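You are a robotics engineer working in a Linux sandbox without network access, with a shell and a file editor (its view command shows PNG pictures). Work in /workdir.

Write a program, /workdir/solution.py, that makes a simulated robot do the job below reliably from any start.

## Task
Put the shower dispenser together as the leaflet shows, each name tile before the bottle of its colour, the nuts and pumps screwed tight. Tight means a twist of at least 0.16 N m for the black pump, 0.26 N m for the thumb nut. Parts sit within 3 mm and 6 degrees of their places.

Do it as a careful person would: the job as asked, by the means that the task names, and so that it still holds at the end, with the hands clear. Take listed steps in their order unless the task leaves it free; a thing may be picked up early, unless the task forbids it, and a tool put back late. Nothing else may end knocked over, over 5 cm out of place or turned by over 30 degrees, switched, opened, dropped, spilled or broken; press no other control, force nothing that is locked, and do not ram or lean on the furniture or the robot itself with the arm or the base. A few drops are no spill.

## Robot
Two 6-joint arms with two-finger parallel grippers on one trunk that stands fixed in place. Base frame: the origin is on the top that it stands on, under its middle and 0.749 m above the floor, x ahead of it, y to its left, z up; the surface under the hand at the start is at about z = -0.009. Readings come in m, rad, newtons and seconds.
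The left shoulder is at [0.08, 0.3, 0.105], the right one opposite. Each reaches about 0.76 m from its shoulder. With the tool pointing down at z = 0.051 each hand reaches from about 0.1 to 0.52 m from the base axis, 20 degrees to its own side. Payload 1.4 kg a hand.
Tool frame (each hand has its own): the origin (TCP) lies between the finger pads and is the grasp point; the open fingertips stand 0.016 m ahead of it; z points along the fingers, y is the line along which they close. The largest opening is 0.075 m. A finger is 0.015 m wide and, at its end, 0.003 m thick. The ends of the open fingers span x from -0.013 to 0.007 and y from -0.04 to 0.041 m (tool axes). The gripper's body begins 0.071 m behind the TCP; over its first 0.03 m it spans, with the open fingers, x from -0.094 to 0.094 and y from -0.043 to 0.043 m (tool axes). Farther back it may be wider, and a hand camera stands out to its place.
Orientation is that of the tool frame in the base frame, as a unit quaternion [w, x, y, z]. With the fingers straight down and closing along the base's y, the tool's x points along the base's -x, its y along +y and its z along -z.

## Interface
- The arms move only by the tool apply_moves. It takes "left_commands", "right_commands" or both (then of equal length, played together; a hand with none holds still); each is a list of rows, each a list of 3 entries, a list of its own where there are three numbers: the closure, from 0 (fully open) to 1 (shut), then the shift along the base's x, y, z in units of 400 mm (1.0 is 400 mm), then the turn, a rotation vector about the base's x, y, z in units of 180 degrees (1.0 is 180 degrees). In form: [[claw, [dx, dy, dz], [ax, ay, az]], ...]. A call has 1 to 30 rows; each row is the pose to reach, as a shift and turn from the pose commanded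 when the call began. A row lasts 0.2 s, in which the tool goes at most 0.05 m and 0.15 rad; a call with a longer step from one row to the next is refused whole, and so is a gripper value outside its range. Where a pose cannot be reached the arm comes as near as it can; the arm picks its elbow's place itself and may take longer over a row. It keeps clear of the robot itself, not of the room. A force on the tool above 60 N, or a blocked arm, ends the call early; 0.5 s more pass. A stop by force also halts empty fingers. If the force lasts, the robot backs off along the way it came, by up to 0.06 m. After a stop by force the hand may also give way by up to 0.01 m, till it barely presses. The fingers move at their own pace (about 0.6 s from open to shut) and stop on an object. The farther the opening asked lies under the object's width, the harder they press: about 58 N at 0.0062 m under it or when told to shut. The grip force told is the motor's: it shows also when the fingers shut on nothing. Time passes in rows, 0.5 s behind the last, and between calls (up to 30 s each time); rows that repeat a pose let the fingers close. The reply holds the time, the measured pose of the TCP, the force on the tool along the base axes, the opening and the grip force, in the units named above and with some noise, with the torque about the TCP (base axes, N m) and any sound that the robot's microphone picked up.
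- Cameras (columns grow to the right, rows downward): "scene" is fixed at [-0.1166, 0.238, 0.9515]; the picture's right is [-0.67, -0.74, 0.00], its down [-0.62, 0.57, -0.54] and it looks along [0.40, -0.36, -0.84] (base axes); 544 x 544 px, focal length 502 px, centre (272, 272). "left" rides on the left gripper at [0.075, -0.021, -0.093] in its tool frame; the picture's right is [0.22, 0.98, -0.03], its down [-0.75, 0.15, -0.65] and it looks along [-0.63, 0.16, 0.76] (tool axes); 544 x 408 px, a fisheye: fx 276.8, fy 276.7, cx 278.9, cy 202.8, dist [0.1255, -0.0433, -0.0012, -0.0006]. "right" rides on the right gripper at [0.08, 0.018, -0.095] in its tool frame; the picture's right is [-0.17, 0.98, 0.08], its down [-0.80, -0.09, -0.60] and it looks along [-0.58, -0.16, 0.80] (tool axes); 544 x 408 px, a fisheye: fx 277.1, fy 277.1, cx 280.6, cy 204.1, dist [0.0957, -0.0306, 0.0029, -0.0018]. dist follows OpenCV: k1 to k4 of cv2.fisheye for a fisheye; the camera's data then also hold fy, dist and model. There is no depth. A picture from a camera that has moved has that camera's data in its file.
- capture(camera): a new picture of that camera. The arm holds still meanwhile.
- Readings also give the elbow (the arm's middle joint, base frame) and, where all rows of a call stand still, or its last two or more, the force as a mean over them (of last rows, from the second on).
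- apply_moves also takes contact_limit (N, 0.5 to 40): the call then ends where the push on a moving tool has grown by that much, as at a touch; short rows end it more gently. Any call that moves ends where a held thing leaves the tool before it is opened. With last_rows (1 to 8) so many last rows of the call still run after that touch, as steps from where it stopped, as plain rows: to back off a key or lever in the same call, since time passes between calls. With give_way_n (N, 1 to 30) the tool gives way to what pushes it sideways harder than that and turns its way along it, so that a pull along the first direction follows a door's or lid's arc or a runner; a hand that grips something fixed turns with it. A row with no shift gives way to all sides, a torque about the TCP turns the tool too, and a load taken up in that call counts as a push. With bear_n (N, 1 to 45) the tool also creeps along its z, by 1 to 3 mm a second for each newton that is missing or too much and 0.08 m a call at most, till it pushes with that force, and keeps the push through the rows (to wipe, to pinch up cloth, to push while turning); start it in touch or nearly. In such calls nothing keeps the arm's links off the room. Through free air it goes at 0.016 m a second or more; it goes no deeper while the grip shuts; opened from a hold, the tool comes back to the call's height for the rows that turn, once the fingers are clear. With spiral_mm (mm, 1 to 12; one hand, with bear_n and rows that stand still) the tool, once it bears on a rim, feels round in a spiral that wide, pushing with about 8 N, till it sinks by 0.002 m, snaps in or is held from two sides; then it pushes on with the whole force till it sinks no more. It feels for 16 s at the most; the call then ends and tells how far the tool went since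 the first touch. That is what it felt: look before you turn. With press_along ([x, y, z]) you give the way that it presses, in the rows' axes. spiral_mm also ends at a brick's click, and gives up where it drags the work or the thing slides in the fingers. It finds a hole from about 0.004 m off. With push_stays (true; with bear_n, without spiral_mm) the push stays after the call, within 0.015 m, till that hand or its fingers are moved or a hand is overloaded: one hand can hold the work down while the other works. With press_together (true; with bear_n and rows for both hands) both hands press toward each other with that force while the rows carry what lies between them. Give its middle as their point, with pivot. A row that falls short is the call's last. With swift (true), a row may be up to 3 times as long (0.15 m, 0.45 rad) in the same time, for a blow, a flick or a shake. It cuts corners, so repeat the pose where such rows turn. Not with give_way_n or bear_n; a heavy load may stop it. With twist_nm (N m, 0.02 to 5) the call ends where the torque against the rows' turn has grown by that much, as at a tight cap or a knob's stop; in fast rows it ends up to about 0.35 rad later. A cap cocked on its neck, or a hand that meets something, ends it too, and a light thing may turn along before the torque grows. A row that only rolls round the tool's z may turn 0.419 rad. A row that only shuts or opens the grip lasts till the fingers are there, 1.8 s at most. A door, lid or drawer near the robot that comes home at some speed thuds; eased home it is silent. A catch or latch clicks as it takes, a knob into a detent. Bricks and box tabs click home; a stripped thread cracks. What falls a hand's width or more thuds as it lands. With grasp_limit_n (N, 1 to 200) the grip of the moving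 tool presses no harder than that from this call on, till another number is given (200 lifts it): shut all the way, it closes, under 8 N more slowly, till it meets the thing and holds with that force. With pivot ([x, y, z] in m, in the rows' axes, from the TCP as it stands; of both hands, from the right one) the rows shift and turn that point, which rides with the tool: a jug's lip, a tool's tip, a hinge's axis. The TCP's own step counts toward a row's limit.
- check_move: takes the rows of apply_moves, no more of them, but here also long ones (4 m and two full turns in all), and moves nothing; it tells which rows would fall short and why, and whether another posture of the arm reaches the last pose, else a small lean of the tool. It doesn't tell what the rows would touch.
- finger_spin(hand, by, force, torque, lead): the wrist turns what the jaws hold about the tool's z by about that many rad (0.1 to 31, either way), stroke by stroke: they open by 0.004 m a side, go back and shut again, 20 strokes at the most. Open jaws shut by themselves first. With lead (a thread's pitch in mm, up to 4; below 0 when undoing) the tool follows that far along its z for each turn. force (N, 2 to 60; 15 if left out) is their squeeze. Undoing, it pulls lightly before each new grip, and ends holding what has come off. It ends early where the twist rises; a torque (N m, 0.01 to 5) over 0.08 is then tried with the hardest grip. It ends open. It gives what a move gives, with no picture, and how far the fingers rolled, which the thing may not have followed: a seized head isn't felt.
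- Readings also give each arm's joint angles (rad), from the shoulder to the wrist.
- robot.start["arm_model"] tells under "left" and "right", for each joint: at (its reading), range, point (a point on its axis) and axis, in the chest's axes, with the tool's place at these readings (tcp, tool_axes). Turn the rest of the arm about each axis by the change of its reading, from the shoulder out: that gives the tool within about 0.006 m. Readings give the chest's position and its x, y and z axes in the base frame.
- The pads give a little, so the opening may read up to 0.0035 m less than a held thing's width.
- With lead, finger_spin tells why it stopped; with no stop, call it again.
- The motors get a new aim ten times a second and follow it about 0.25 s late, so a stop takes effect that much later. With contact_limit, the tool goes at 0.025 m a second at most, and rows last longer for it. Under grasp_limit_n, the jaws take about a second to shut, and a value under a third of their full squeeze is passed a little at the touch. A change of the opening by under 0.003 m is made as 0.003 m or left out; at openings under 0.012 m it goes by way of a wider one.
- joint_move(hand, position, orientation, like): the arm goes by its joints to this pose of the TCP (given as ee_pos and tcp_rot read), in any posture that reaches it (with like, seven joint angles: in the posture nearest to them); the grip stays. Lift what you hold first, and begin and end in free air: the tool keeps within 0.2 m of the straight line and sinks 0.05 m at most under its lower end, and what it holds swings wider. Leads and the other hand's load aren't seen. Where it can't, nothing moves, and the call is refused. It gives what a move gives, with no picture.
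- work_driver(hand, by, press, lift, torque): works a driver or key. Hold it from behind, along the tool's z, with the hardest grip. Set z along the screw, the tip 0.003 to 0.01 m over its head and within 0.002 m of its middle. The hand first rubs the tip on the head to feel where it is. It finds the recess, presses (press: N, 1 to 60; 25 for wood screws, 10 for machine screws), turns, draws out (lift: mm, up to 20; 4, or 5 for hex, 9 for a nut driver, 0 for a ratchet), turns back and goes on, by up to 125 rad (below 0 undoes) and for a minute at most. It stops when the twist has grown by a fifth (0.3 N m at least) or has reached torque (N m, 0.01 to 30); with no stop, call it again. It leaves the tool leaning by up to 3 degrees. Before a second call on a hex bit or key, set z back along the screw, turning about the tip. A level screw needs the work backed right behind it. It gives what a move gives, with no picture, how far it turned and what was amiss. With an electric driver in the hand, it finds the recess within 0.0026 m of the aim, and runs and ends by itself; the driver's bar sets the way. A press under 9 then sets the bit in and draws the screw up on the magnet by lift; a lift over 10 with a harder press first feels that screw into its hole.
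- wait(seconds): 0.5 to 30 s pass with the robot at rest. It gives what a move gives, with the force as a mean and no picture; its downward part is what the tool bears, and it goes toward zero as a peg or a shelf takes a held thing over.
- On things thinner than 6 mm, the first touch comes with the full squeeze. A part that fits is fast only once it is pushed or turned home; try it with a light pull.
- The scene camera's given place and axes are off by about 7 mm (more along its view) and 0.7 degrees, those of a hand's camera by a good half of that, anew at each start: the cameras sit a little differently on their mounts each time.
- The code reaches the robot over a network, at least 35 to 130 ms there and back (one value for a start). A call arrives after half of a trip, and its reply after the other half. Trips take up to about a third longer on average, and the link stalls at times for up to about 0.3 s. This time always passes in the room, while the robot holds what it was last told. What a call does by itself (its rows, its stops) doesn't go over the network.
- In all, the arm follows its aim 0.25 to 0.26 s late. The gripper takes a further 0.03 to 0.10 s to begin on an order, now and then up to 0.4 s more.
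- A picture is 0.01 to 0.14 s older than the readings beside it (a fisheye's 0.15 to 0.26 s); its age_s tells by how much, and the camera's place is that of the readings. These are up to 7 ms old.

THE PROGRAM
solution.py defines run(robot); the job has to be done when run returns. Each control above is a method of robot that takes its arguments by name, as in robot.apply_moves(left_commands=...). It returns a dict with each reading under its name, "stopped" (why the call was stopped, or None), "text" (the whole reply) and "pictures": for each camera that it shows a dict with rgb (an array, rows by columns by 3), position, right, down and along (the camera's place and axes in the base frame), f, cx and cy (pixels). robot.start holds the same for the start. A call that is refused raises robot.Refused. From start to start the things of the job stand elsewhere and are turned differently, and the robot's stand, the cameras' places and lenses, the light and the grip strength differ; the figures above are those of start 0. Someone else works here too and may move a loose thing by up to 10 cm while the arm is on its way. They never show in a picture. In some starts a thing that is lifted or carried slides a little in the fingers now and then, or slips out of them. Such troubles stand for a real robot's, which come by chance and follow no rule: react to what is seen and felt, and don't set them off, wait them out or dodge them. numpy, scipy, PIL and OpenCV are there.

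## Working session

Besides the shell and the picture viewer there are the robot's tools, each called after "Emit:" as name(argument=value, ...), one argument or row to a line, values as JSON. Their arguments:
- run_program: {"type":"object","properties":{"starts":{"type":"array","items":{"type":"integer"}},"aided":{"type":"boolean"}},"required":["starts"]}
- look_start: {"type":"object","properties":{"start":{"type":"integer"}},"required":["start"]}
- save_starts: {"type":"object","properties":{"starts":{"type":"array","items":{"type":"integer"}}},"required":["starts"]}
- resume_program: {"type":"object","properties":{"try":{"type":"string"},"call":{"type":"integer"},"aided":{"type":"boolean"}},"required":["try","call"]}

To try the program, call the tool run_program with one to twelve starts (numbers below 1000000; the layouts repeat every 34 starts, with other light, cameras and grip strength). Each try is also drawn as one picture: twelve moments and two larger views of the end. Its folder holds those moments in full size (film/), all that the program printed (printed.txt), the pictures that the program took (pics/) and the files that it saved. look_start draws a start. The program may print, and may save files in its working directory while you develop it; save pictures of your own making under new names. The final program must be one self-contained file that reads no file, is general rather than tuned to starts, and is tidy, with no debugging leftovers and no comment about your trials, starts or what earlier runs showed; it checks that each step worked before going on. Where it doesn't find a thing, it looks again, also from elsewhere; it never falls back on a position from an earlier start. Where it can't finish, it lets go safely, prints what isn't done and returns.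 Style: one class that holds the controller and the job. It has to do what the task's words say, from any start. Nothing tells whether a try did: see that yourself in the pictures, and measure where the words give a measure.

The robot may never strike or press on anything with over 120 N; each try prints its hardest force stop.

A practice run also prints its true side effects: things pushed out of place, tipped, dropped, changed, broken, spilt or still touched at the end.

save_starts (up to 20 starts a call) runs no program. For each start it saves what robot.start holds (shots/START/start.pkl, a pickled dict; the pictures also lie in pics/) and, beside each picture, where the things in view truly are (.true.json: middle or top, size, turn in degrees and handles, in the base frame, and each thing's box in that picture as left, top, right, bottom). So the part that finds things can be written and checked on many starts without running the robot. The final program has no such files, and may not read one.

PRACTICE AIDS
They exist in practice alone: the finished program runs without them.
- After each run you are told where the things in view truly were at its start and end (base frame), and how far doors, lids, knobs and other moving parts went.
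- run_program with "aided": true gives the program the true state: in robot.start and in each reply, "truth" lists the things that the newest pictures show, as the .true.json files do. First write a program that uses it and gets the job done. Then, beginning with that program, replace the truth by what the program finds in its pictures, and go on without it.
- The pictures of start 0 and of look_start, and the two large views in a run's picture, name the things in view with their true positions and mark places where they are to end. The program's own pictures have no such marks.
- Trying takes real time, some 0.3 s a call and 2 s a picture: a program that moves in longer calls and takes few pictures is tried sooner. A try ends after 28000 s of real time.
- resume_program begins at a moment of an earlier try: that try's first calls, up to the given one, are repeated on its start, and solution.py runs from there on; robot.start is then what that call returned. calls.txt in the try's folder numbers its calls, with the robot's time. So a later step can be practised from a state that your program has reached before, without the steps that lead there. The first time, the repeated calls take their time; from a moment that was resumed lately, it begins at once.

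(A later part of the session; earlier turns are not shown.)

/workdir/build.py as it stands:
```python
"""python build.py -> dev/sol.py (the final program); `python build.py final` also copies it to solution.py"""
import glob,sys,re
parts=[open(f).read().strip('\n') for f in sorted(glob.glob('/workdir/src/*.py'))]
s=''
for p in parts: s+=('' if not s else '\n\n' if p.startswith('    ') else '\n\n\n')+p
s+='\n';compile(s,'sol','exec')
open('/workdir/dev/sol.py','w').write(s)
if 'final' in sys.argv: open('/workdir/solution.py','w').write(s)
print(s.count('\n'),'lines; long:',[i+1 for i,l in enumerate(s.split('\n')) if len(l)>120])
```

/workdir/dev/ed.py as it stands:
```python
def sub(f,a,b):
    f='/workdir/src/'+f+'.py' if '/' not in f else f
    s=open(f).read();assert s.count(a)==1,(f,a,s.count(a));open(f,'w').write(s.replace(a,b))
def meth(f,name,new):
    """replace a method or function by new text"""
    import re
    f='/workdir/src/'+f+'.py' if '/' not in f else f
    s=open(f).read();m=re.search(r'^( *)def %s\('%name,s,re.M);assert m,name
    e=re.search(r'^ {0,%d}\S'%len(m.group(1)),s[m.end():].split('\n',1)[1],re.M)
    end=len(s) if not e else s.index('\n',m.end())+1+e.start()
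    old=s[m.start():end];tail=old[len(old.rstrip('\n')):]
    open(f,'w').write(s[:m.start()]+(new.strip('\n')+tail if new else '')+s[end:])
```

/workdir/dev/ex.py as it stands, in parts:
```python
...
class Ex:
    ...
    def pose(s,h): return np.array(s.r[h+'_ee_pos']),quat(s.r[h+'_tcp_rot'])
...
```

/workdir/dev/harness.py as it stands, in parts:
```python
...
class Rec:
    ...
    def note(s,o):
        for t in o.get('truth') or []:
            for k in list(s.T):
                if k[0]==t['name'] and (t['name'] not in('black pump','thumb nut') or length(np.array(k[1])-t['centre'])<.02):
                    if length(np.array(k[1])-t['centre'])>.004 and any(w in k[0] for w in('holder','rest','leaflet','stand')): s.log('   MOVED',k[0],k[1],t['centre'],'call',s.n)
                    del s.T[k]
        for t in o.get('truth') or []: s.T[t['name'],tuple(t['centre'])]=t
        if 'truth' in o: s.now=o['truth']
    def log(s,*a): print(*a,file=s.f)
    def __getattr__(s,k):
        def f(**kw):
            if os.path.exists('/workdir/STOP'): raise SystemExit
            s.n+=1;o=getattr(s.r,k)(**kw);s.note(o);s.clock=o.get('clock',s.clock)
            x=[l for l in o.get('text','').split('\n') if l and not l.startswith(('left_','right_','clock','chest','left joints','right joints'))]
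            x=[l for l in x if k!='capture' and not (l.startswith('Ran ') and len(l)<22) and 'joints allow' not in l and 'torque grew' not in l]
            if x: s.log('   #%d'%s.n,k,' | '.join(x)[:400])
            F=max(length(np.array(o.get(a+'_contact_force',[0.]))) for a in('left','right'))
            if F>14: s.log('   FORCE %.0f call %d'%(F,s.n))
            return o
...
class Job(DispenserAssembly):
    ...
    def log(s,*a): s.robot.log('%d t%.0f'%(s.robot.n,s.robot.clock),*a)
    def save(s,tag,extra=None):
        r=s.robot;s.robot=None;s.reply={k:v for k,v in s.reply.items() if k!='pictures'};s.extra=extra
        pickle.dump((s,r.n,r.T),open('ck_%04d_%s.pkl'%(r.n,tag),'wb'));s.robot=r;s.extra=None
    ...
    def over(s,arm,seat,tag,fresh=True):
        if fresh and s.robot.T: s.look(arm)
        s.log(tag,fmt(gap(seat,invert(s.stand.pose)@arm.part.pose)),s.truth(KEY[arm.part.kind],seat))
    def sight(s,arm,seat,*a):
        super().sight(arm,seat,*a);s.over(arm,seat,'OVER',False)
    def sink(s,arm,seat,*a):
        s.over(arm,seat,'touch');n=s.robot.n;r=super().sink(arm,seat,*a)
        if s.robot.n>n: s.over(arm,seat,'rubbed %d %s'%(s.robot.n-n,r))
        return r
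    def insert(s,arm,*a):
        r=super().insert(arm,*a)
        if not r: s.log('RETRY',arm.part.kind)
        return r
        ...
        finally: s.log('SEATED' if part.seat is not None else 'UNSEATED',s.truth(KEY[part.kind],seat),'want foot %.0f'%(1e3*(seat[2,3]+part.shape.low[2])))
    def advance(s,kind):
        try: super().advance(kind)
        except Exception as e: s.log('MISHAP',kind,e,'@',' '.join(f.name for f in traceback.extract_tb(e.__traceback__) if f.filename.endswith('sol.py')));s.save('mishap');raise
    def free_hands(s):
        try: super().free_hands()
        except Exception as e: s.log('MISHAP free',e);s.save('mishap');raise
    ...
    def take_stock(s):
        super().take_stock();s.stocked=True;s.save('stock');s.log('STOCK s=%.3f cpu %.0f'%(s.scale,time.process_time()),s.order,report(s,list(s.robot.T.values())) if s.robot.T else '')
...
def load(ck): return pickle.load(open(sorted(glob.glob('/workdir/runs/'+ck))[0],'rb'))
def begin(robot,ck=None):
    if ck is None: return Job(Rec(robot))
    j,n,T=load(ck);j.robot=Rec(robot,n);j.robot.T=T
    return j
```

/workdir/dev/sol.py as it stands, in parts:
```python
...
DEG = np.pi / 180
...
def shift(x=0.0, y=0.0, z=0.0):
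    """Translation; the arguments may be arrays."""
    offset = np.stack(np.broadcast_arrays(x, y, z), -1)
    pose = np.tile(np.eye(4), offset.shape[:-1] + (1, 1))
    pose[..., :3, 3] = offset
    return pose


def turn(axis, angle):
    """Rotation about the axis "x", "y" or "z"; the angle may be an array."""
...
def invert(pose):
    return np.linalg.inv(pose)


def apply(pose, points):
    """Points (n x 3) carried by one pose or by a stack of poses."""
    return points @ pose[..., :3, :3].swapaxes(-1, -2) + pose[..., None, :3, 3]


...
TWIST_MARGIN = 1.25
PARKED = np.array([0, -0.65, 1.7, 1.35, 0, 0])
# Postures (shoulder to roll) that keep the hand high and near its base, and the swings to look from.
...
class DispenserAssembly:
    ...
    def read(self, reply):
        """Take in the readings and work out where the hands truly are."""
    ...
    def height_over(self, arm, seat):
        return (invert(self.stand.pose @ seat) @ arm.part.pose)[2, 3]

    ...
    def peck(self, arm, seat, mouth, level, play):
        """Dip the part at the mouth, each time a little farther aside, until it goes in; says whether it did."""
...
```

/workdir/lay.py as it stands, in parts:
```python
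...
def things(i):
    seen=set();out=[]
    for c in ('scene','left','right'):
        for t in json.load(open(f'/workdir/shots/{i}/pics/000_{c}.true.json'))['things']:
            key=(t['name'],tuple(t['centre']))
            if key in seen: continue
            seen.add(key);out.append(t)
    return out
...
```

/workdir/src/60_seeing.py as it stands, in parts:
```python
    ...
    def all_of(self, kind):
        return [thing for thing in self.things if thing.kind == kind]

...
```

```bash
cd /workdir/dev && cat > t_pumps.py <<'E'
from harness import *
sys.path.insert(0,'..');import lay
for f in sorted(glob.glob('/workdir/runs/029*/ck_*stock*')):
    j=pickle.load(open(f,'rb'))[0];print(f.split('/')[3],[(round(np.arctan2(p.pose[2,1],p.pose[2,0])/DEG),round(np.arccos(p.pose[2,2])/DEG)) for p in j.all_of('pump')])
for n in sorted(int(d) for d in os.listdir('../shots')):
    try: T=lay.things(n)
    except Exception: continue
    H=[t for t in T if 'pump holder' in t['name']]
    if not H: continue
    H=H[0];S=invert(shift(*H['centre'][:2])@turn('z',H['yaw']*DEG))
    for t in T:
        if 'black pump' in t['name']:
            p=apply(S,np.array([t['centre']]))[0]
            if abs(p[0])<.11 and abs(p[1])<.06: print(n,'tilt',H['tilt'],p,np.array(t['foot_top_z'])-H['foot_top_z'][0],t['tilt'],t['yaw']-H['yaw'])
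print(t)
E
python t_pumps.py; cat ../lay.py | head -20
```

```text
029_start0 [(110, 100), (118, 91), (104, 102)]
029_start1 [(45, 92), (44, 102), (116, 92)]
029_start11 [(84, 101), (120, 86), (84, 98)]
029_start12 [(120, 92), (115, 90), (132, 92)]
029_start2 [(118, 90), (105, 90), (118, 90)]
029_start3 [(104, 103), (120, 90), (43, 102)]
029_start4 [(118, 90), (119, 90), (47, 101)]
029_start5 [(109, 103), (111, 96), (121, 93)]
029_start6 [(107, 102), (120, 91), (44, 102)]
029_start8 [(117, 94), (42, 101), (96, 92)]
029_start9 [(42, 101), (121, 88)]
1 tilt 0 [ 0.048 -0.034  0.013] [-0.005  0.048] 92 -121.0
3 tilt 0 [-0.097 -0.039  0.023] [-0.006  0.065] 101 72.0
5 tilt 0 [-0.102  0.031  0.008] [-0.014  0.048] 97 171.0
10 tilt 0 [-0.035  0.027  0.023] [-0.005  0.052] 92 -24.0
12 tilt 0 [ 0.08  -0.001  0.019] [-0.01   0.048] 92 5.0
18 tilt 0 [-0.1   -0.038  0.023] [-0.012  0.063] 101 130.0
20 tilt 0 [ 0.05  -0.039  0.009] [-0.003  0.035] 90 215.0
25 tilt 0 [-0.06   0.034  0.019] [-0.004  0.047] 90 15.0
27 tilt 0 [ 0.098 -0.058  0.005] [-0.012  0.038] 90 94.0
28 tilt 0 [-0.011  0.049  0.013] [-0.01  0.05] 101 60.0
31 tilt 0 [-0.007  0.055  0.015] [-0.011  0.056] 101 177.0
32 tilt 0 [-0.059 -0.024  0.015] [-0.004  0.049] 92 86.0
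35 tilt 0 [ 0.048 -0.034  0.013] [-0.005  0.048] 92 -121.0
37 tilt 0 [-0.097 -0.039  0.023] [-0.006  0.065] 101 72.0
41 tilt 0 [-0.008 -0.031  0.019] [-0.004  0.044] 90 142.0
{'name': 'dispenser stand', 'centre': [0.353, 0.231, 0.063], 'size': [0.296, 0.108, 0.128], 'yaw': -97.0, 'tilt': 0, 'foot_top_z': [-0.001, 0.127], 'box': [228, 173, 364, 339]}
import json,os,cv2,numpy as np,sys
def things(i):
    seen=set();out=[]
    for c in ('scene','left','right'):
        for t in json.load(open(f'/workdir/shots/{i}/pics/000_{c}.true.json'))['things']:
            key=(t['name'],tuple(t['centre']))
            if key in seen: continue
            seen.add(key);out.append(t)
    return out
def draw(i,S=230):
    W,H=int(1.7*S),int(0.95*S)
    im=np.full((H,W,3),255,np.uint8)
    P=lambda x,y:(int((0.85-y)*S),int((0.8-x)*S))
    col={'orange':(0,120,255),'cream':(100,200,200),'teal':(160,160,0),'black':(0,0,0),'thumb':(0,0,255),'locking':(200,0,200),'dispenser':(90,90,90),'tile':(30,80,130),'pump':(30,80,130),'bar':(30,80,130),'leaflet':(255,0,0)}
    for y in(.3,-.3):
        cv2.circle(im,P(.06,y),int(.04*S),(0,0,0),-1)
        cv2.circle(im,P(.06,y),int(.48*S),(200,200,200),1)
    cv2.circle(im,P(0,0),int(.05*S),(100,0,0),-1)
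    for t in things(i):
        c=t['centre'];s=t['size'];a=np.radians(t['yaw']);k=col[t['name'].split()[0]]
```

```bash
cd /workdir/dev && python - <<'E'
from ed import *
sub('50_motion','PARKED = np.array([0, -0.65, 1.7, 1.35, 0, 0])','PARKED = np.array([0, -0.45, 1.15, 1.33, 0, 0])')
s=open('harness.py').read()
a=s.index("    def sink(");b=s.index("    def insert(")
s=s[:a]+'''    def peck(s,arm,seat,mouth,*a):
        s.pecks=0;r=super().peck(arm,seat,mouth,*a);s.log('PECK',arm.part.kind,'mouth %.1f'%(mouth*1e3),s.pecks,r);return r
'''+s[b:]
s=s.replace('''        super().sight(arm,seat,*a);s.over(arm,seat,'OVER',False)
''','''        h=s.height_over(arm,seat);super().sight(arm,seat,*a);s.over(arm,seat,'OVER kin %.1f'%(h*1e3),False);s.pecks+=1
    pecks=0
''')
s=s.replace('''    def advance(s,kind):
''','''    patience=5;mishaps=0
    def complete(s,kind):
        s.mishaps=0
        try: super().complete(kind)
        except (TimeoutError,RuntimeError):
            s.log('GIVEUP',kind)
            if kind in('bottle','bar'): raise RuntimeError('gave up')
            s.free_hands()
    def relocate_stand(s):
        s.mishaps+=1
        if s.mishaps>=s.patience: raise TimeoutError
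        super().relocate_stand()
    def advance(s,kind):
''')
s=s.replace('''s.n+=1;o=getattr(s.r,k)(**kw);s.note(o)''','''s.n+=1
            try: o=getattr(s.r,k)(**kw)
            except s.Refused as e: s.log('   #%d REFUSED'%s.n,k,e);raise
            s.note(o)''')
open('harness.py','w').write(s)
E
cd .. && python build.py && rm -f runs/029*/ck_*search* && cat > solution.py <<'E'
import sys
sys.path.insert(0,'/workdir/dev')
from harness import *
def run(robot):
    j=begin(robot);S=j.search;V=[]
    def search(views,*a):
        V[:]=views;S(views,*a)
    j.search=search;sv=j.save;j.save=lambda *a:None
    j.take_stock();del j.search,j.save
    j.save('stock');j.save('views',V)
E
```

```text
1739 lines; long: []
```

Emit:
run_program(
  starts=[13,14,15,16,17,18,19,20,21,22,23,24],
  aided=true,
)

```text
start 13: the program ran to its end; ended at 275 s after 118 calls; force stops 0; side effects: none; picture: runs/031_start13/film.png
truly, at the start (base frame, m): orange bottle middle [0.212, 0.225, 0.059], turned 102.0 degrees; orange name tile middle [0.371, 0.161, 0.016], turned 96.0 degrees; cream bottle middle [0.085, 0.119, 0.059], turned 86.0 degrees; cream name tile middle [0.379, 0.086, 0.016], turned 96.0 degrees; teal bottle middle [0.103, -0.166, 0.059], turned 179.0 degrees; teal name tile middle [0.362, 0.236, 0.016], turned 96.0 degrees; locking bar middle [0.228, -0.166, 0.009], turned 89.0 degrees; black pump middle [0.419, -0.31, 0.014], turned 18.0 degrees; black pump middle [0.443, -0.177, 0.014], turned 14.0 degrees; black pump middle [0.281, -0.581, 0.02], turned 10.0 degrees; thumb nut middle [0.369, -0.318, 0.0], turned 10.0 degrees; thumb nut middle [0.195, -0.422, 0.0], turned -151.0 degrees; tile holder middle [0.371, 0.161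, 0.0], turned -84.0 degrees; dispenser stand middle [0.33, -0.148, 0.058], turned -93.0 degrees; pump holder middle [0.367, -0.508, 0.098], turned 106.0 degrees; bar rest middle [0.224, -0.168, -0.001], turned -91.0 degrees
truly, at the end (base frame, m): orange bottle middle [0.212, 0.225, 0.059], turned 102.0 degrees; orange name tile middle [0.371, 0.161, 0.016], turned 96.0 degrees; cream bottle middle [0.085, 0.119, 0.059], turned 86.0 degrees; cream name tile middle [0.379, 0.086, 0.016], turned 96.0 degrees; teal bottle middle [0.103, -0.166, 0.059], turned 179.0 degrees; teal name tile middle [0.362, 0.236, 0.016], turned 96.0 degrees; locking bar middle [0.228, -0.166, 0.009], turned 89.0 degrees; black pump middle [0.419, -0.31, 0.014], turned 18.0 degrees; black pump middle [0.443, -0.177, 0.014], turned 14.0 degrees; black pump middle [0.281, -0.581, 0.02], turned 10.0 degrees; thumb nut middle [0.195, -0.422, 0.0], turned -151.0 degrees; tile holder middle [0.371, 0.161, 0.0], turned -84.0 degrees; bar rest middle [0.224, -0.168, -0.001], turned -91.0 degrees; dispenser stand middle [0.33, -0.148, 0.058], turned -93.0 degrees; pump holder middle [0.367, -0.508, 0.098], turned 106.0 degrees

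start 14: the program ran to its end; ended at 262 s after 110 calls; force stops 0; side effects: none; picture: runs/031_start14/film.png
truly, at the start (base frame, m): orange bottle middle [0.255, 0.217, 0.056], turned -7.0 degrees; orange name tile middle [0.317, -0.015, 0.015], turned 89.0 degrees; cream bottle middle [0.412, 0.035, 0.056], turned -69.0 degrees; cream name tile middle [0.318, 0.127, 0.015], turned 89.0 degrees; teal bottle middle [0.13, 0.014, 0.056], turned 137.0 degrees; teal name tile middle [0.317, 0.056, 0.015], turned 89.0 degrees; locking bar middle [0.179, -0.191, 0.01], turned 93.0 degrees; black pump middle [0.496, -0.304, 0.004], turned -18.0 degrees; black pump middle [0.464, -0.36, 0.004], turned -9.0 degrees; black pump middle [0.209, -0.424, 0.009], turned 69.0 degrees; thumb nut middle [0.433, -0.283, 0.0], turned -31.0 degrees; thumb nut middle [0.27, -0.624, 0.0], turned 110.0 degrees; dispenser stand middle [0.329, -0.216, 0.055], turned -88.0 degrees; pump holder middle [0.42, -0.516, 0.093], turned 120.0 degrees; leaflet middle [0.651, -0.251, 0.126], turned -88.0 degrees; bar rest middle [0.184, -0.191, 0.0], turned -67.0 degrees
truly, at the end (base frame, m): orange bottle middle [0.255, 0.217, 0.056], turned -7.0 degrees; orange name tile middle [0.317, -0.015, 0.015], turned 89.0 degrees; cream bottle middle [0.412, 0.035, 0.056], turned -69.0 degrees; teal bottle middle [0.13, 0.014, 0.056], turned 137.0 degrees; teal name tile middle [0.317, 0.056, 0.015], turned 89.0 degrees; locking bar middle [0.179, -0.191, 0.01], turned 93.0 degrees; black pump middle [0.496, -0.304, 0.004], turned -18.0 degrees; black pump middle [0.464, -0.36, 0.004], turned -9.0 degrees; black pump middle [0.209, -0.424, 0.009], turned 69.0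 degrees; thumb nut middle [0.433, -0.283, 0.0], turned -31.0 degrees; thumb nut middle [0.27, -0.624, 0.0], turned 110.0 degrees; tile holder middle [0.317, 0.056, 0.0], turned -91.0 degrees; bar rest middle [0.184, -0.191, 0.0], turned -67.0 degrees; dispenser stand middle [0.329, -0.216, 0.055], turned -88.0 degrees; pump holder middle [0.42, -0.516, 0.093], turned 120.0 degrees

start 15: the program ran to its end; ended at 275 s after 119 calls; force stops 0; side effects: none; picture: runs/031_start15/film.png
truly, at the start (base frame, m): orange bottle middle [0.452, 0.09, 0.063], turned 84.0 degrees; orange name tile middle [0.339, 0.329, 0.016], turned -112.0 degrees; cream bottle middle [0.539, 0.209, 0.063], turned 100.0 degrees; cream name tile middle [0.307, 0.254, 0.016], turned 69.0 degrees; teal bottle middle [0.145, -0.021, 0.063], turned -20.0 degrees; teal name tile middle [0.276, 0.179, 0.016], turned 68.0 degrees; locking bar middle [0.237, -0.114, 0.009], turned -85.0 degrees; black pump middle [0.404, -0.438, 0.013], turned 124.0 degrees; black pump middle [0.502, -0.26, 0.013], turned -65.0 degrees; thumb nut middle [0.483, -0.065, 0.0], turned -134.0 degrees; thumb nut middle [0.17, -0.338, 0.0], turned 12.0 degrees; pump holder middle [0.318, -0.426, 0.105], turned -92.0 degrees; tile holder middle [0.307, 0.254, 0.0], turned -112.0 degrees; dispenser stand middle [0.366, -0.117, 0.062], turned -95.0 degrees; bar rest middle [0.237, -0.115, -0.002], turned -87.0 degrees; leaflet middle [0.618, -0.099, 0.119], turned -84.0 degrees
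truly, at the end (base frame, m): orange bottle middle [0.452, 0.09, 0.063], turned 84.0 degrees; orange name tile middle [0.339, 0.329, 0.016], turned -112.0 degrees; cream bottle middle [0.539, 0.209, 0.063], turned 100.0 degrees; cream name tile middle [0.307, 0.254, 0.016], turned 69.0 degrees; teal bottle middle [0.145, -0.021, 0.063], turned -20.0 degrees; teal name tile middle [0.276, 0.179, 0.016], turned 68.0 degrees; locking bar middle [0.237, -0.114, 0.009], turned -85.0 degrees; black pump middle [0.325, -0.544, 0.013], turned 36.0 degrees; black pump middle [0.404, -0.438, 0.013], turned 124.0 degrees; black pump middle [0.502, -0.26, 0.013], turned -65.0 degrees; thumb nut middle [0.483, -0.065, 0.0], turned -134.0 degrees; thumb nut middle [0.17, -0.338, 0.0], turned 12.0 degrees; tile holder middle [0.307, 0.254, 0.0], turned -112.0 degrees; bar rest middle [0.237, -0.115, -0.002], turned -87.0 degrees; dispenser stand middle [0.366, -0.117, 0.062], turned -95.0 degrees; pump holder middle [0.318, -0.426, 0.105], turned -92.0 degrees

start 16: the program ran to its end; ended at 276 s after 113 calls; force stops 0; side effects: none; picture: runs/031_start16/film.png
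truly, at the start (base frame, m): orange bottle middle [0.359, 0.56, 0.054], turned 99.0 degrees; orange name tile middle [0.147, 0.588, 0.014], turned -81.0 degrees; cream bottle middle [0.302, 0.501, 0.054], turned -19.0 degrees; cream name tile middle [0.158, 0.519, 0.014], turned -81.0 degrees; teal bottle middle [0.375, 0.399, 0.054], turned -2.0 degrees; teal name tile middle [0.169, 0.449, 0.014], turned 99.0 degrees; locking bar middle [0.166, 0.257, 0.008], turned 89.0 degrees; black pump middle [0.243, -0.074, 0.011], turned 165.0 degrees; black pump middle [0.367, -0.209, 0.012], turned 50.0 degrees; black pump middle [0.347, 0.04, 0.011], turned 55.0 degrees; thumb nut middle [0.049, 0.071, -0.001], turned 56.0 degrees; thumb nut middle [0.15, -0.173, -0.001], turned 77.0 degrees; dispenser stand middle [0.313, 0.189, 0.053], turned -73.0 degrees; pump holder middle [0.346, -0.09, 0.039], turned -84.0 degrees; leaflet middle [0.613, 0.187, 0.127], turned -86.0 degrees; bar rest middle [0.166, 0.257, -0.001], turned -91.0 degrees
truly, at the end (base frame, m): orange bottle middle [0.359, 0.56, 0.054], turned 99.0 degrees; orange name tile middle [0.147, 0.588, 0.014], turned -81.0 degrees; cream bottle middle [0.302, 0.501, 0.054], turned -19.0 degrees; cream name tile middle [0.158, 0.519, 0.014], turned -81.0 degrees; teal bottle middle [0.375, 0.399, 0.054], turned -2.0 degrees; teal name tile middle [0.169, 0.449, 0.014], turned 99.0 degrees; locking bar middle [0.166, 0.257, 0.008], turned 89.0 degrees; black pump middle [0.243, -0.074, 0.011], turned 165.0 degrees; black pump middle [0.367, -0.209, 0.012], turned 50.0 degrees; black pump middle [0.347, 0.04, 0.011], turned 55.0 degrees; thumb nut middle [0.049, 0.071, -0.001], turned 56.0 degrees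; thumb nut middle [0.15, -0.173, -0.001], turned 77.0 degrees; dispenser stand middle [0.313, 0.189, 0.053], turned -73.0 degrees; pump holder middle [0.346, -0.09, 0.039], turned -84.0 degrees; bar rest middle [0.166, 0.257, -0.001], turned -91.0 degrees; leaflet middle [0.613, 0.187, 0.127], turned -86.0 degrees

start 17: the program ran to its end; ended at 256 s after 111 calls; force stops 0; side effects: none; picture: runs/031_start17/film.png
truly, at the start (base frame, m): orange bottle middle [0.42, 0.125, 0.06], turned -109.0 degrees; orange name tile middle [0.272, 0.075, 0.018], turned -84.0 degrees; cream bottle middle [0.438, -0.036, 0.06], turned -75.0 degrees; cream name tile middle [0.279, 0.003, 0.018], turned 96.0 degrees; teal bottle middle [0.111, 0.158, 0.06], turned 145.0 degrees; teal name tile middle [0.265, 0.147, 0.018], turned -84.0 degrees; locking bar middle [0.163, -0.219, 0.012], turned -99.0 degrees; black pump middle [0.387, -0.446, 0.01], turned 35.0 degrees; black pump middle [0.116, -0.526, 0.008], turned -133.0 degrees; black pump middle [0.321, -0.364, 0.017], turned 8.0 degrees; thumb nut middle [0.4, -0.332, 0.003], turned 93.0 degrees; thumb nut middle [0.239, -0.379, 0.003], turned -125.0 degrees; dispenser stand middle [0.293, -0.202, 0.059], turned -96.0 degrees; leaflet middle [0.586, -0.267, 0.137], turned -95.0 degrees; pump holder middle [0.296, -0.504, 0.044], turned -96.0 degrees; tile holder middle [0.272, 0.075, 0.004], turned -84.0 degrees
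truly, at the end (base frame, m): orange bottle middle [0.42, 0.125, 0.06], turned -109.0 degrees; orange name tile middle [0.272, 0.075, 0.018], turned -84.0 degrees; cream bottle middle [0.438, -0.036, 0.06], turned -75.0 degrees; cream name tile middle [0.279, 0.003, 0.018], turned 96.0 degrees; teal bottle middle [0.111, 0.158, 0.06], turned 145.0 degrees; teal name tile middle [0.265, 0.147, 0.018], turned -84.0 degrees; locking bar middle [0.163, -0.219, 0.012], turned -99.0 degrees; black pump middle [0.387, -0.446, 0.01], turned 35.0 degrees; black pump middle [0.116, -0.526, 0.008], turned -133.0 degrees; black pump middle [0.321, -0.364, 0.017], turned 8.0 degrees; thumb nut middle [0.4, -0.332, 0.003], turned 93.0 degrees; thumb nut middle [0.239, -0.379, 0.003], turned -125.0 degrees; tile holder middle [0.272, 0.075, 0.004], turned -84.0 degrees; dispenser stand middle [0.293, -0.202, 0.059], turned -96.0 degrees; bar rest middle [0.159, -0.219, 0.003], turned -97.0 degrees; pump holder middle [0.296, -0.504, 0.044], turned -96.0 degrees

start 18: the program ran to its end; ended at 287 s after 117 calls; force stops 0; side effects: none; picture: runs/031_start18/film.png
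truly, at the start (base frame, m): orange bottle middle [0.103, 0.145, 0.064], turned -148.0 degrees; orange name tile middle [0.292, 0.144, 0.02], turned -101.0 degrees; cream bottle middle [0.376, 0.032, 0.064], turned -8.0 degrees; cream name tile middle [0.306, 0.22, 0.02], turned 79.0 degrees; teal bottle middle [0.399, 0.154, 0.064], turned 106.0 degrees; teal name tile middle [0.277, 0.068, 0.02], turned -101.0 degrees; locking bar middle [0.179, -0.17, 0.014], turned 77.0 degrees; black pump middle [0.11, -0.111, 0.009], turned 23.0 degrees; black pump middle [0.223, -0.428, 0.023], turned 59.0 degrees; black pump middle [0.181, -0.508, 0.009], turned 38.0 degrees; thumb nut middle [0.426, -0.477, 0.004], turned -106.0 degrees; thumb nut middle [0.376, -0.499, 0.004], turned -110.0 degrees; leaflet middle [0.52, -0.222, 0.136], turned -92.0 degrees; dispenser stand middle [0.316, -0.17, 0.063], turned -94.0 degrees; tile holder middle [0.292, 0.144, 0.005], turned -101.0 degrees; pump holder middle [0.291, -0.51, 0.048], turned -71.0 degrees
truly, at the end (base frame, m): orange bottle middle [0.103, 0.145, 0.064], turned -148.0 degrees; orange name tile middle [0.292, 0.144, 0.02], turned -101.0 degrees; cream bottle middle [0.376, 0.032, 0.064], turned -8.0 degrees; cream name tile middle [0.306, 0.22, 0.02], turned 79.0 degrees; teal bottle middle [0.399, 0.154, 0.064], turned 106.0 degrees; teal name tile middle [0.277, 0.068, 0.02], turned -101.0 degrees; locking bar middle [0.179, -0.17, 0.014], turned 77.0 degrees; black pump middle [0.223, -0.428, 0.023], turned 59.0 degrees; black pump middle [0.181, -0.508, 0.009], turned 38.0 degrees; thumb nut middle [0.426, -0.477, 0.004], turned -106.0 degrees; thumb nut middle [0.376, -0.499, 0.004], turned -110.0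 degrees; tile holder middle [0.292, 0.144, 0.005], turned -101.0 degrees; dispenser stand middle [0.316, -0.17, 0.063], turned -94.0 degrees; leaflet middle [0.52, -0.222, 0.136], turned -92.0 degrees; pump holder middle [0.291, -0.51, 0.048], turned -71.0 degrees

start 19: the program ran to its end; ended at 256 s after 111 calls; force stops 0; side effects: none; picture: runs/031_start19/film.png
truly, at the start (base frame, m): orange bottle middle [0.289, 0.543, 0.064], turned -13.0 degrees; orange name tile middle [0.194, 0.589, 0.017], turned 98.0 degrees; cream bottle middle [0.463, 0.555, 0.064], turned -104.0 degrees; cream name tile middle [0.183, 0.669, 0.017], turned 98.0 degrees; teal bottle middle [0.117, 0.523, 0.064], turned -78.0 degrees; teal name tile middle [0.205, 0.509, 0.017], turned 98.0 degrees; locking bar middle [0.188, 0.288, 0.009], turned 94.0 degrees; black pump middle [0.178, -0.092, 0.014], turned 140.0 degrees; black pump middle [0.126, 0.133, 0.018], turned 24.0 degrees; black pump middle [0.255, 0.062, 0.016], turned 76.0 degrees; thumb nut middle [0.454, 0.065, 0.001], turned 73.0 degrees; thumb nut middle [0.301, -0.137, 0.001], turned -93.0 degrees; dispenser stand middle [0.295, 0.295, 0.063], turned -83.0 degrees; leaflet middle [0.584, 0.268, 0.12], turned -87.0 degrees; bar rest middle [0.191, 0.287, -0.001], turned -86.0 degrees; pump holder middle [0.363, -0.019, 0.047], turned -65.0 degrees
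truly, at the end (base frame, m): orange bottle middle [0.289, 0.543, 0.064], turned -13.0 degrees; orange name tile middle [0.194, 0.589, 0.017], turned 98.0 degrees; cream bottle middle [0.463, 0.555, 0.064], turned -104.0 degrees; cream name tile middle [0.183, 0.669, 0.017], turned 98.0 degrees; teal bottle middle [0.117, 0.523, 0.064], turned -78.0 degrees; teal name tile middle [0.205, 0.509, 0.017], turned 98.0 degrees; locking bar middle [0.188, 0.288, 0.009], turned 94.0 degrees; black pump middle [0.178, -0.092, 0.014], turned 140.0 degrees; black pump middle [0.126, 0.133, 0.018], turned 24.0 degrees; black pump middle [0.255, 0.062, 0.016], turned 76.0 degrees; thumb nut middle [0.454, 0.065, 0.001], turned 73.0 degrees; thumb nut middle [0.301, -0.137, 0.001], turned -93.0 degrees; pump holder middle [0.363, -0.019, 0.047], turned -65.0 degrees; bar rest middle [0.191, 0.287, -0.001], turned -86.0 degrees; dispenser stand middle [0.295, 0.295, 0.063], turned -83.0 degrees; leaflet middle [0.584, 0.268, 0.12], turned -87.0 degrees

start 20: the program ran to its end; ended at 281 s after 112 calls; force stops 0; side effects: none; picture: runs/031_start20/film.png
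truly, at the start (base frame, m): orange bottle middle [0.31, 0.475, 0.058], turned 87.0 degrees; orange name tile middle [0.144, 0.5, 0.016], turned -94.0 degrees; cream bottle middle [0.423, 0.122, 0.058], turned -14.0 degrees; cream name tile middle [0.149, 0.575, 0.016], turned 86.0 degrees; teal bottle middle [0.344, 0.603, 0.058], turned -164.0 degrees; teal name tile middle [0.138, 0.426, 0.016], turned -94.0 degrees; locking bar middle [0.176, 0.2, 0.009], turned 87.0 degrees; black pump middle [0.187, -0.172, 0.009], turned 173.0 degrees; black pump middle [0.272, -0.119, 0.009], turned 111.0 degrees; black pump middle [0.392, -0.206, 0.006], turned 64.0 degrees; thumb nut middle [0.347, -0.259, 0.0], turned 104.0 degrees; thumb nut middle [0.438, 0.05, 0.0], turned -145.0 degrees; dispenser stand middle [0.338, 0.22, 0.057], turned -103.0 degrees; pump holder middle [0.322, -0.08, 0.042], turned -104.0 degrees; leaflet middle [0.639, 0.228, 0.136], turned -88.0 degrees; bar rest middle [0.172, 0.202, -0.001], turned -96.0 degrees
truly, at the end (base frame, m): orange bottle middle [0.31, 0.475, 0.058], turned 87.0 degrees; orange name tile middle [0.144, 0.5, 0.016], turned -94.0 degrees; cream bottle middle [0.423, 0.122, 0.058], turned -14.0 degrees; cream name tile middle [0.149, 0.575, 0.016], turned 86.0 degrees; teal bottle middle [0.344, 0.603, 0.058], turned -164.0 degrees; teal name tile middle [0.138, 0.426, 0.016], turned -94.0 degrees; locking bar middle [0.176, 0.2, 0.009], turned 87.0 degrees; black pump middle [0.187, -0.172, 0.009], turned 173.0 degrees; black pump middle [0.272, -0.119, 0.009], turned 111.0 degrees; thumb nut middle [0.438, 0.05, 0.0], turned -145.0 degrees; bar rest middle [0.172, 0.202, -0.001], turned -96.0 degrees; dispenser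 stand middle [0.338, 0.22, 0.057], turned -103.0 degrees; pump holder middle [0.322, -0.08, 0.042], turned -104.0 degrees; tile holder middle [0.144, 0.5, 0.001], turned -94.0 degrees; leaflet middle [0.639, 0.228, 0.136], turned -88.0 degrees

start 21: the program ran to its end; ended at 287 s after 116 calls; force stops 0; side effects: none; picture: runs/031_start21/film.png
truly, at the start (base frame, m): orange bottle middle [0.417, 0.483, 0.061], turned -39.0 degrees; orange name tile middle [0.309, 0.301, 0.02], turned 99.0 degrees; cream bottle middle [0.076, 0.461, 0.061], turned 121.0 degrees; cream name tile middle [0.298, 0.371, 0.02], turned 99.0 degrees; teal bottle middle [0.419, 0.176, 0.061], turned 115.0 degrees; teal name tile middle [0.286, 0.441, 0.02], turned 99.0 degrees; locking bar middle [0.194, 0.094, 0.016], turned 93.0 degrees; black pump middle [0.179, -0.071, 0.013], turned -73.0 degrees; black pump middle [0.201, -0.258, 0.01], turned 58.0 degrees; black pump middle [0.241, -0.091, 0.018], turned 57.0 degrees; thumb nut middle [0.118, -0.007, 0.006], turned 43.0 degrees; thumb nut middle [0.204, -0.077, 0.006], turned -144.0 degrees; pump holder middle [0.351, -0.249, 0.046], turned -109.0 degrees; tile holder middle [0.298, 0.371, 0.006], turned -81.0 degrees; dispenser stand middle [0.3, 0.1, 0.06], turned -89.0 degrees; leaflet middle [0.603, 0.163, 0.136], turned -93.0 degrees
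truly, at the end (base frame, m): orange bottle middle [0.417, 0.483, 0.061], turned -39.0 degrees; orange name tile middle [0.309, 0.301, 0.02], turned 99.0 degrees; cream bottle middle [0.076, 0.461, 0.061], turned 121.0 degrees; teal bottle middle [0.419, 0.176, 0.061], turned 115.0 degrees; teal name tile middle [0.286, 0.441, 0.02], turned 99.0 degrees; locking bar middle [0.194, 0.094, 0.016], turned 93.0 degrees; black pump middle [0.179, -0.071, 0.013], turned -73.0 degrees; black pump middle [0.201, -0.258, 0.01], turned 58.0 degrees; black pump middle [0.241, -0.091, 0.018], turned 57.0 degrees; thumb nut middle [0.118, -0.007, 0.006], turned 43.0 degrees; thumb nut middle [0.204, -0.077, 0.006], turned -144.0 degrees; bar rest middle [0.197, 0.096, 0.006], turned -92.0 degrees; dispenser stand middle [0.3, 0.1, 0.06], turned -89.0 degrees; tile holder middle [0.298, 0.371, 0.006], turned -81.0 degrees; leaflet middle [0.603, 0.163, 0.136], turned -93.0 degrees; pump holder middle [0.351, -0.249, 0.046], turned -109.0 degrees

start 22: the program ran to its end; ended at 270 s after 113 calls; force stops 0; side effects: none; picture: runs/031_start22/film.png
truly, at the start (base frame, m): orange bottle middle [0.277, 0.194, 0.06], turned -55.0 degrees; orange name tile middle [0.196, 0.107, 0.021], turned 122.0 degrees; cream bottle middle [0.166, -0.097, 0.06], turned 173.0 degrees; cream name tile middle [0.233, 0.049, 0.021], turned -58.0 degrees; teal bottle middle [0.45, -0.181, 0.06], turned 66.0 degrees; teal name tile middle [0.159, 0.166, 0.021], turned -58.0 degrees; locking bar middle [0.251, -0.198, 0.016], turned 97.0 degrees; black pump middle [0.351, -0.672, 0.019], turned -55.0 degrees; black pump middle [0.315, -0.392, 0.018], turned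 -40.0 degrees; black pump middle [0.489, -0.231, 0.018], turned -67.0 degrees; thumb nut middle [0.171, -0.309, 0.006], turned -5.0 degrees; thumb nut middle [0.335, -0.404, 0.006], turned -142.0 degrees; dispenser stand middle [0.353, -0.215, 0.059], turned -84.0 degrees; bar rest middle [0.246, -0.199, 0.006], turned -86.0 degrees; pump holder middle [0.445, -0.553, 0.096], turned 118.0 degrees; tile holder middle [0.196, 0.107, 0.007], turned -58.0 degrees
truly, at the end (base frame, m): orange bottle middle [0.277, 0.194, 0.06], turned -55.0 degrees; orange name tile middle [0.196, 0.107, 0.021], turned 122.0 degrees; cream bottle middle [0.166, -0.097, 0.06], turned 173.0 degrees; cream name tile middle [0.233, 0.049, 0.021], turned -58.0 degrees; teal bottle middle [0.45, -0.181, 0.06], turned 66.0 degrees; teal name tile middle [0.159, 0.166, 0.021], turned -58.0 degrees; locking bar middle [0.251, -0.198, 0.016], turned 97.0 degrees; black pump middle [0.351, -0.672, 0.019], turned -55.0 degrees; black pump middle [0.315, -0.392, 0.018], turned -40.0 degrees; black pump middle [0.489, -0.231, 0.018], turned -67.0 degrees; thumb nut middle [0.171, -0.309, 0.006], turned -5.0 degrees; thumb nut middle [0.335, -0.404, 0.006], turned -142.0 degrees; tile holder middle [0.196, 0.107, 0.007], turned -58.0 degrees; bar rest middle [0.246, -0.199, 0.006], turned -86.0 degrees; dispenser stand middle [0.353, -0.215, 0.059], turned -84.0 degrees; leaflet middle [0.621, -0.057, 0.141], turned -86.0 degrees

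start 23: the program ran to its end; ended at 270 s after 114 calls; force stops 0; side effects: none; picture: runs/031_start23/film.png
truly, at the start (base frame, m): orange bottle middle [0.448, 0.016, 0.062], turned 73.0 degrees; orange name tile middle [0.294, 0.201, 0.019], turned -88.0 degrees; cream bottle middle [0.143, 0.086, 0.062], turned 5.0 degrees; cream name tile middle [0.291, 0.275, 0.019], turned 92.0 degrees; teal bottle middle [0.448, 0.151, 0.062], turned -110.0 degrees; teal name tile middle [0.296, 0.127, 0.019], turned -88.0 degrees; locking bar middle [0.181, -0.143, 0.014], turned 90.0 degrees; black pump middle [0.232, -0.624, 0.009], turned -164.0 degrees; black pump middle [0.46, -0.206, 0.009], turned -31.0 degrees; black pump middle [0.168, -0.422, 0.022], turned -79.0 degrees; thumb nut middle [0.208, -0.635, 0.004], turned -151.0 degrees; thumb nut middle [0.428, -0.433, 0.004], turned -155.0 degrees; tile holder middle [0.294, 0.201, 0.004], turned -88.0 degrees; dispenser stand middle [0.322, -0.153, 0.061], turned -92.0 degrees; pump holder middle [0.358, -0.527, 0.046], turned -80.0 degrees; bar rest middle [0.181, -0.143, 0.004], turned -106.0 degrees
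truly, at the end (base frame, m): orange bottle middle [0.448, 0.016, 0.062], turned 73.0 degrees; orange name tile middle [0.294, 0.201, 0.019], turned -88.0 degrees; cream bottle middle [0.143, 0.086, 0.062], turned 5.0 degrees; cream name tile middle [0.291, 0.275, 0.019], turned 92.0 degrees; teal bottle middle [0.448, 0.151, 0.062], turned -110.0 degrees; teal name tile middle [0.296, 0.127, 0.019], turned -88.0 degrees; locking bar middle [0.181, -0.143, 0.014], turned 90.0 degrees; black pump middle [0.232, -0.624, 0.009], turned -164.0 degrees; black pump middle [0.46, -0.206, 0.009], turned -31.0 degrees; black pump middle [0.168, -0.422, 0.022], turned -79.0 degrees; thumb nut middle [0.208, -0.635, 0.004], turned -151.0 degrees; thumb nut middle [0.428, -0.433, 0.004], turned -155.0 degrees; tile holder middle [0.294, 0.201, 0.004], turned -88.0 degrees; bar rest middle [0.181, -0.143, 0.004], turned -106.0 degrees; dispenser stand middle [0.322, -0.153, 0.061], turned -92.0 degrees

start 24: the program ran to its end; ended at 260 s after 108 calls; force stops 0; side effects: none; picture: runs/031_start24/film.png
truly, at the start (base frame, m): orange bottle middle [0.499, -0.13, 0.069], turned 26.0 degrees; cream bottle middle [0.39, 0.036, 0.069], turned 177.0 degrees; cream name tile middle [0.3, 0.144, 0.024], turned 83.0 degrees; teal bottle middle [0.178, 0.157, 0.069], turned 40.0 degrees; teal name tile middle [0.29, 0.066, 0.024], turned 83.0 degrees; locking bar middle [0.212, -0.246, 0.017], turned 88.0 degrees; black pump middle [0.142, -0.429, 0.015], turned -175.0 degrees; black pump middle [0.174, -0.486, 0.014], turned 90.0 degrees; black pump middle [0.461, -0.356, 0.013], turned -149.0 degrees; thumb nut middle [0.282, -0.638, 0.008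], turned 172.0 degrees; thumb nut middle [0.312, -0.568, 0.008], turned 81.0 degrees; dispenser stand middle [0.349, -0.228, 0.068], turned -88.0 degrees; bar rest middle [0.211, -0.247, 0.007], turned -92.0 degrees; pump holder middle [0.414, -0.55, 0.11], turned -97.0 degrees; leaflet middle [0.664, -0.226, 0.135], turned -90.0 degrees; tile holder middle [0.29, 0.066, 0.008], turned -97.0 degrees
truly, at the end (base frame, m): orange bottle middle [0.499, -0.13, 0.069], turned 26.0 degrees; orange name tile middle [0.28, -0.012, 0.024], turned 83.0 degrees; cream bottle middle [0.39, 0.036, 0.069], turned 177.0 degrees; cream name tile middle [0.3, 0.144, 0.024], turned 83.0 degrees; teal bottle middle [0.178, 0.157, 0.069], turned 40.0 degrees; teal name tile middle [0.29, 0.066, 0.024], turned 83.0 degrees; locking bar middle [0.212, -0.246, 0.017], turned 88.0 degrees; black pump middle [0.142, -0.429, 0.015], turned -175.0 degrees; black pump middle [0.174, -0.486, 0.014], turned 90.0 degrees; black pump middle [0.461, -0.356, 0.013], turned -149.0 degrees; thumb nut middle [0.282, -0.638, 0.008], turned 172.0 degrees; thumb nut middle [0.312, -0.568, 0.008], turned 81.0 degrees; tile holder middle [0.29, 0.066, 0.008], turned -97.0 degrees; dispenser stand middle [0.349, -0.228, 0.068], turned -88.0 degrees; bar rest middle [0.211, -0.247, 0.007], turned -92.0 degrees; pump holder middle [0.414, -0.55, 0.11], turned -97.0 degrees
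```

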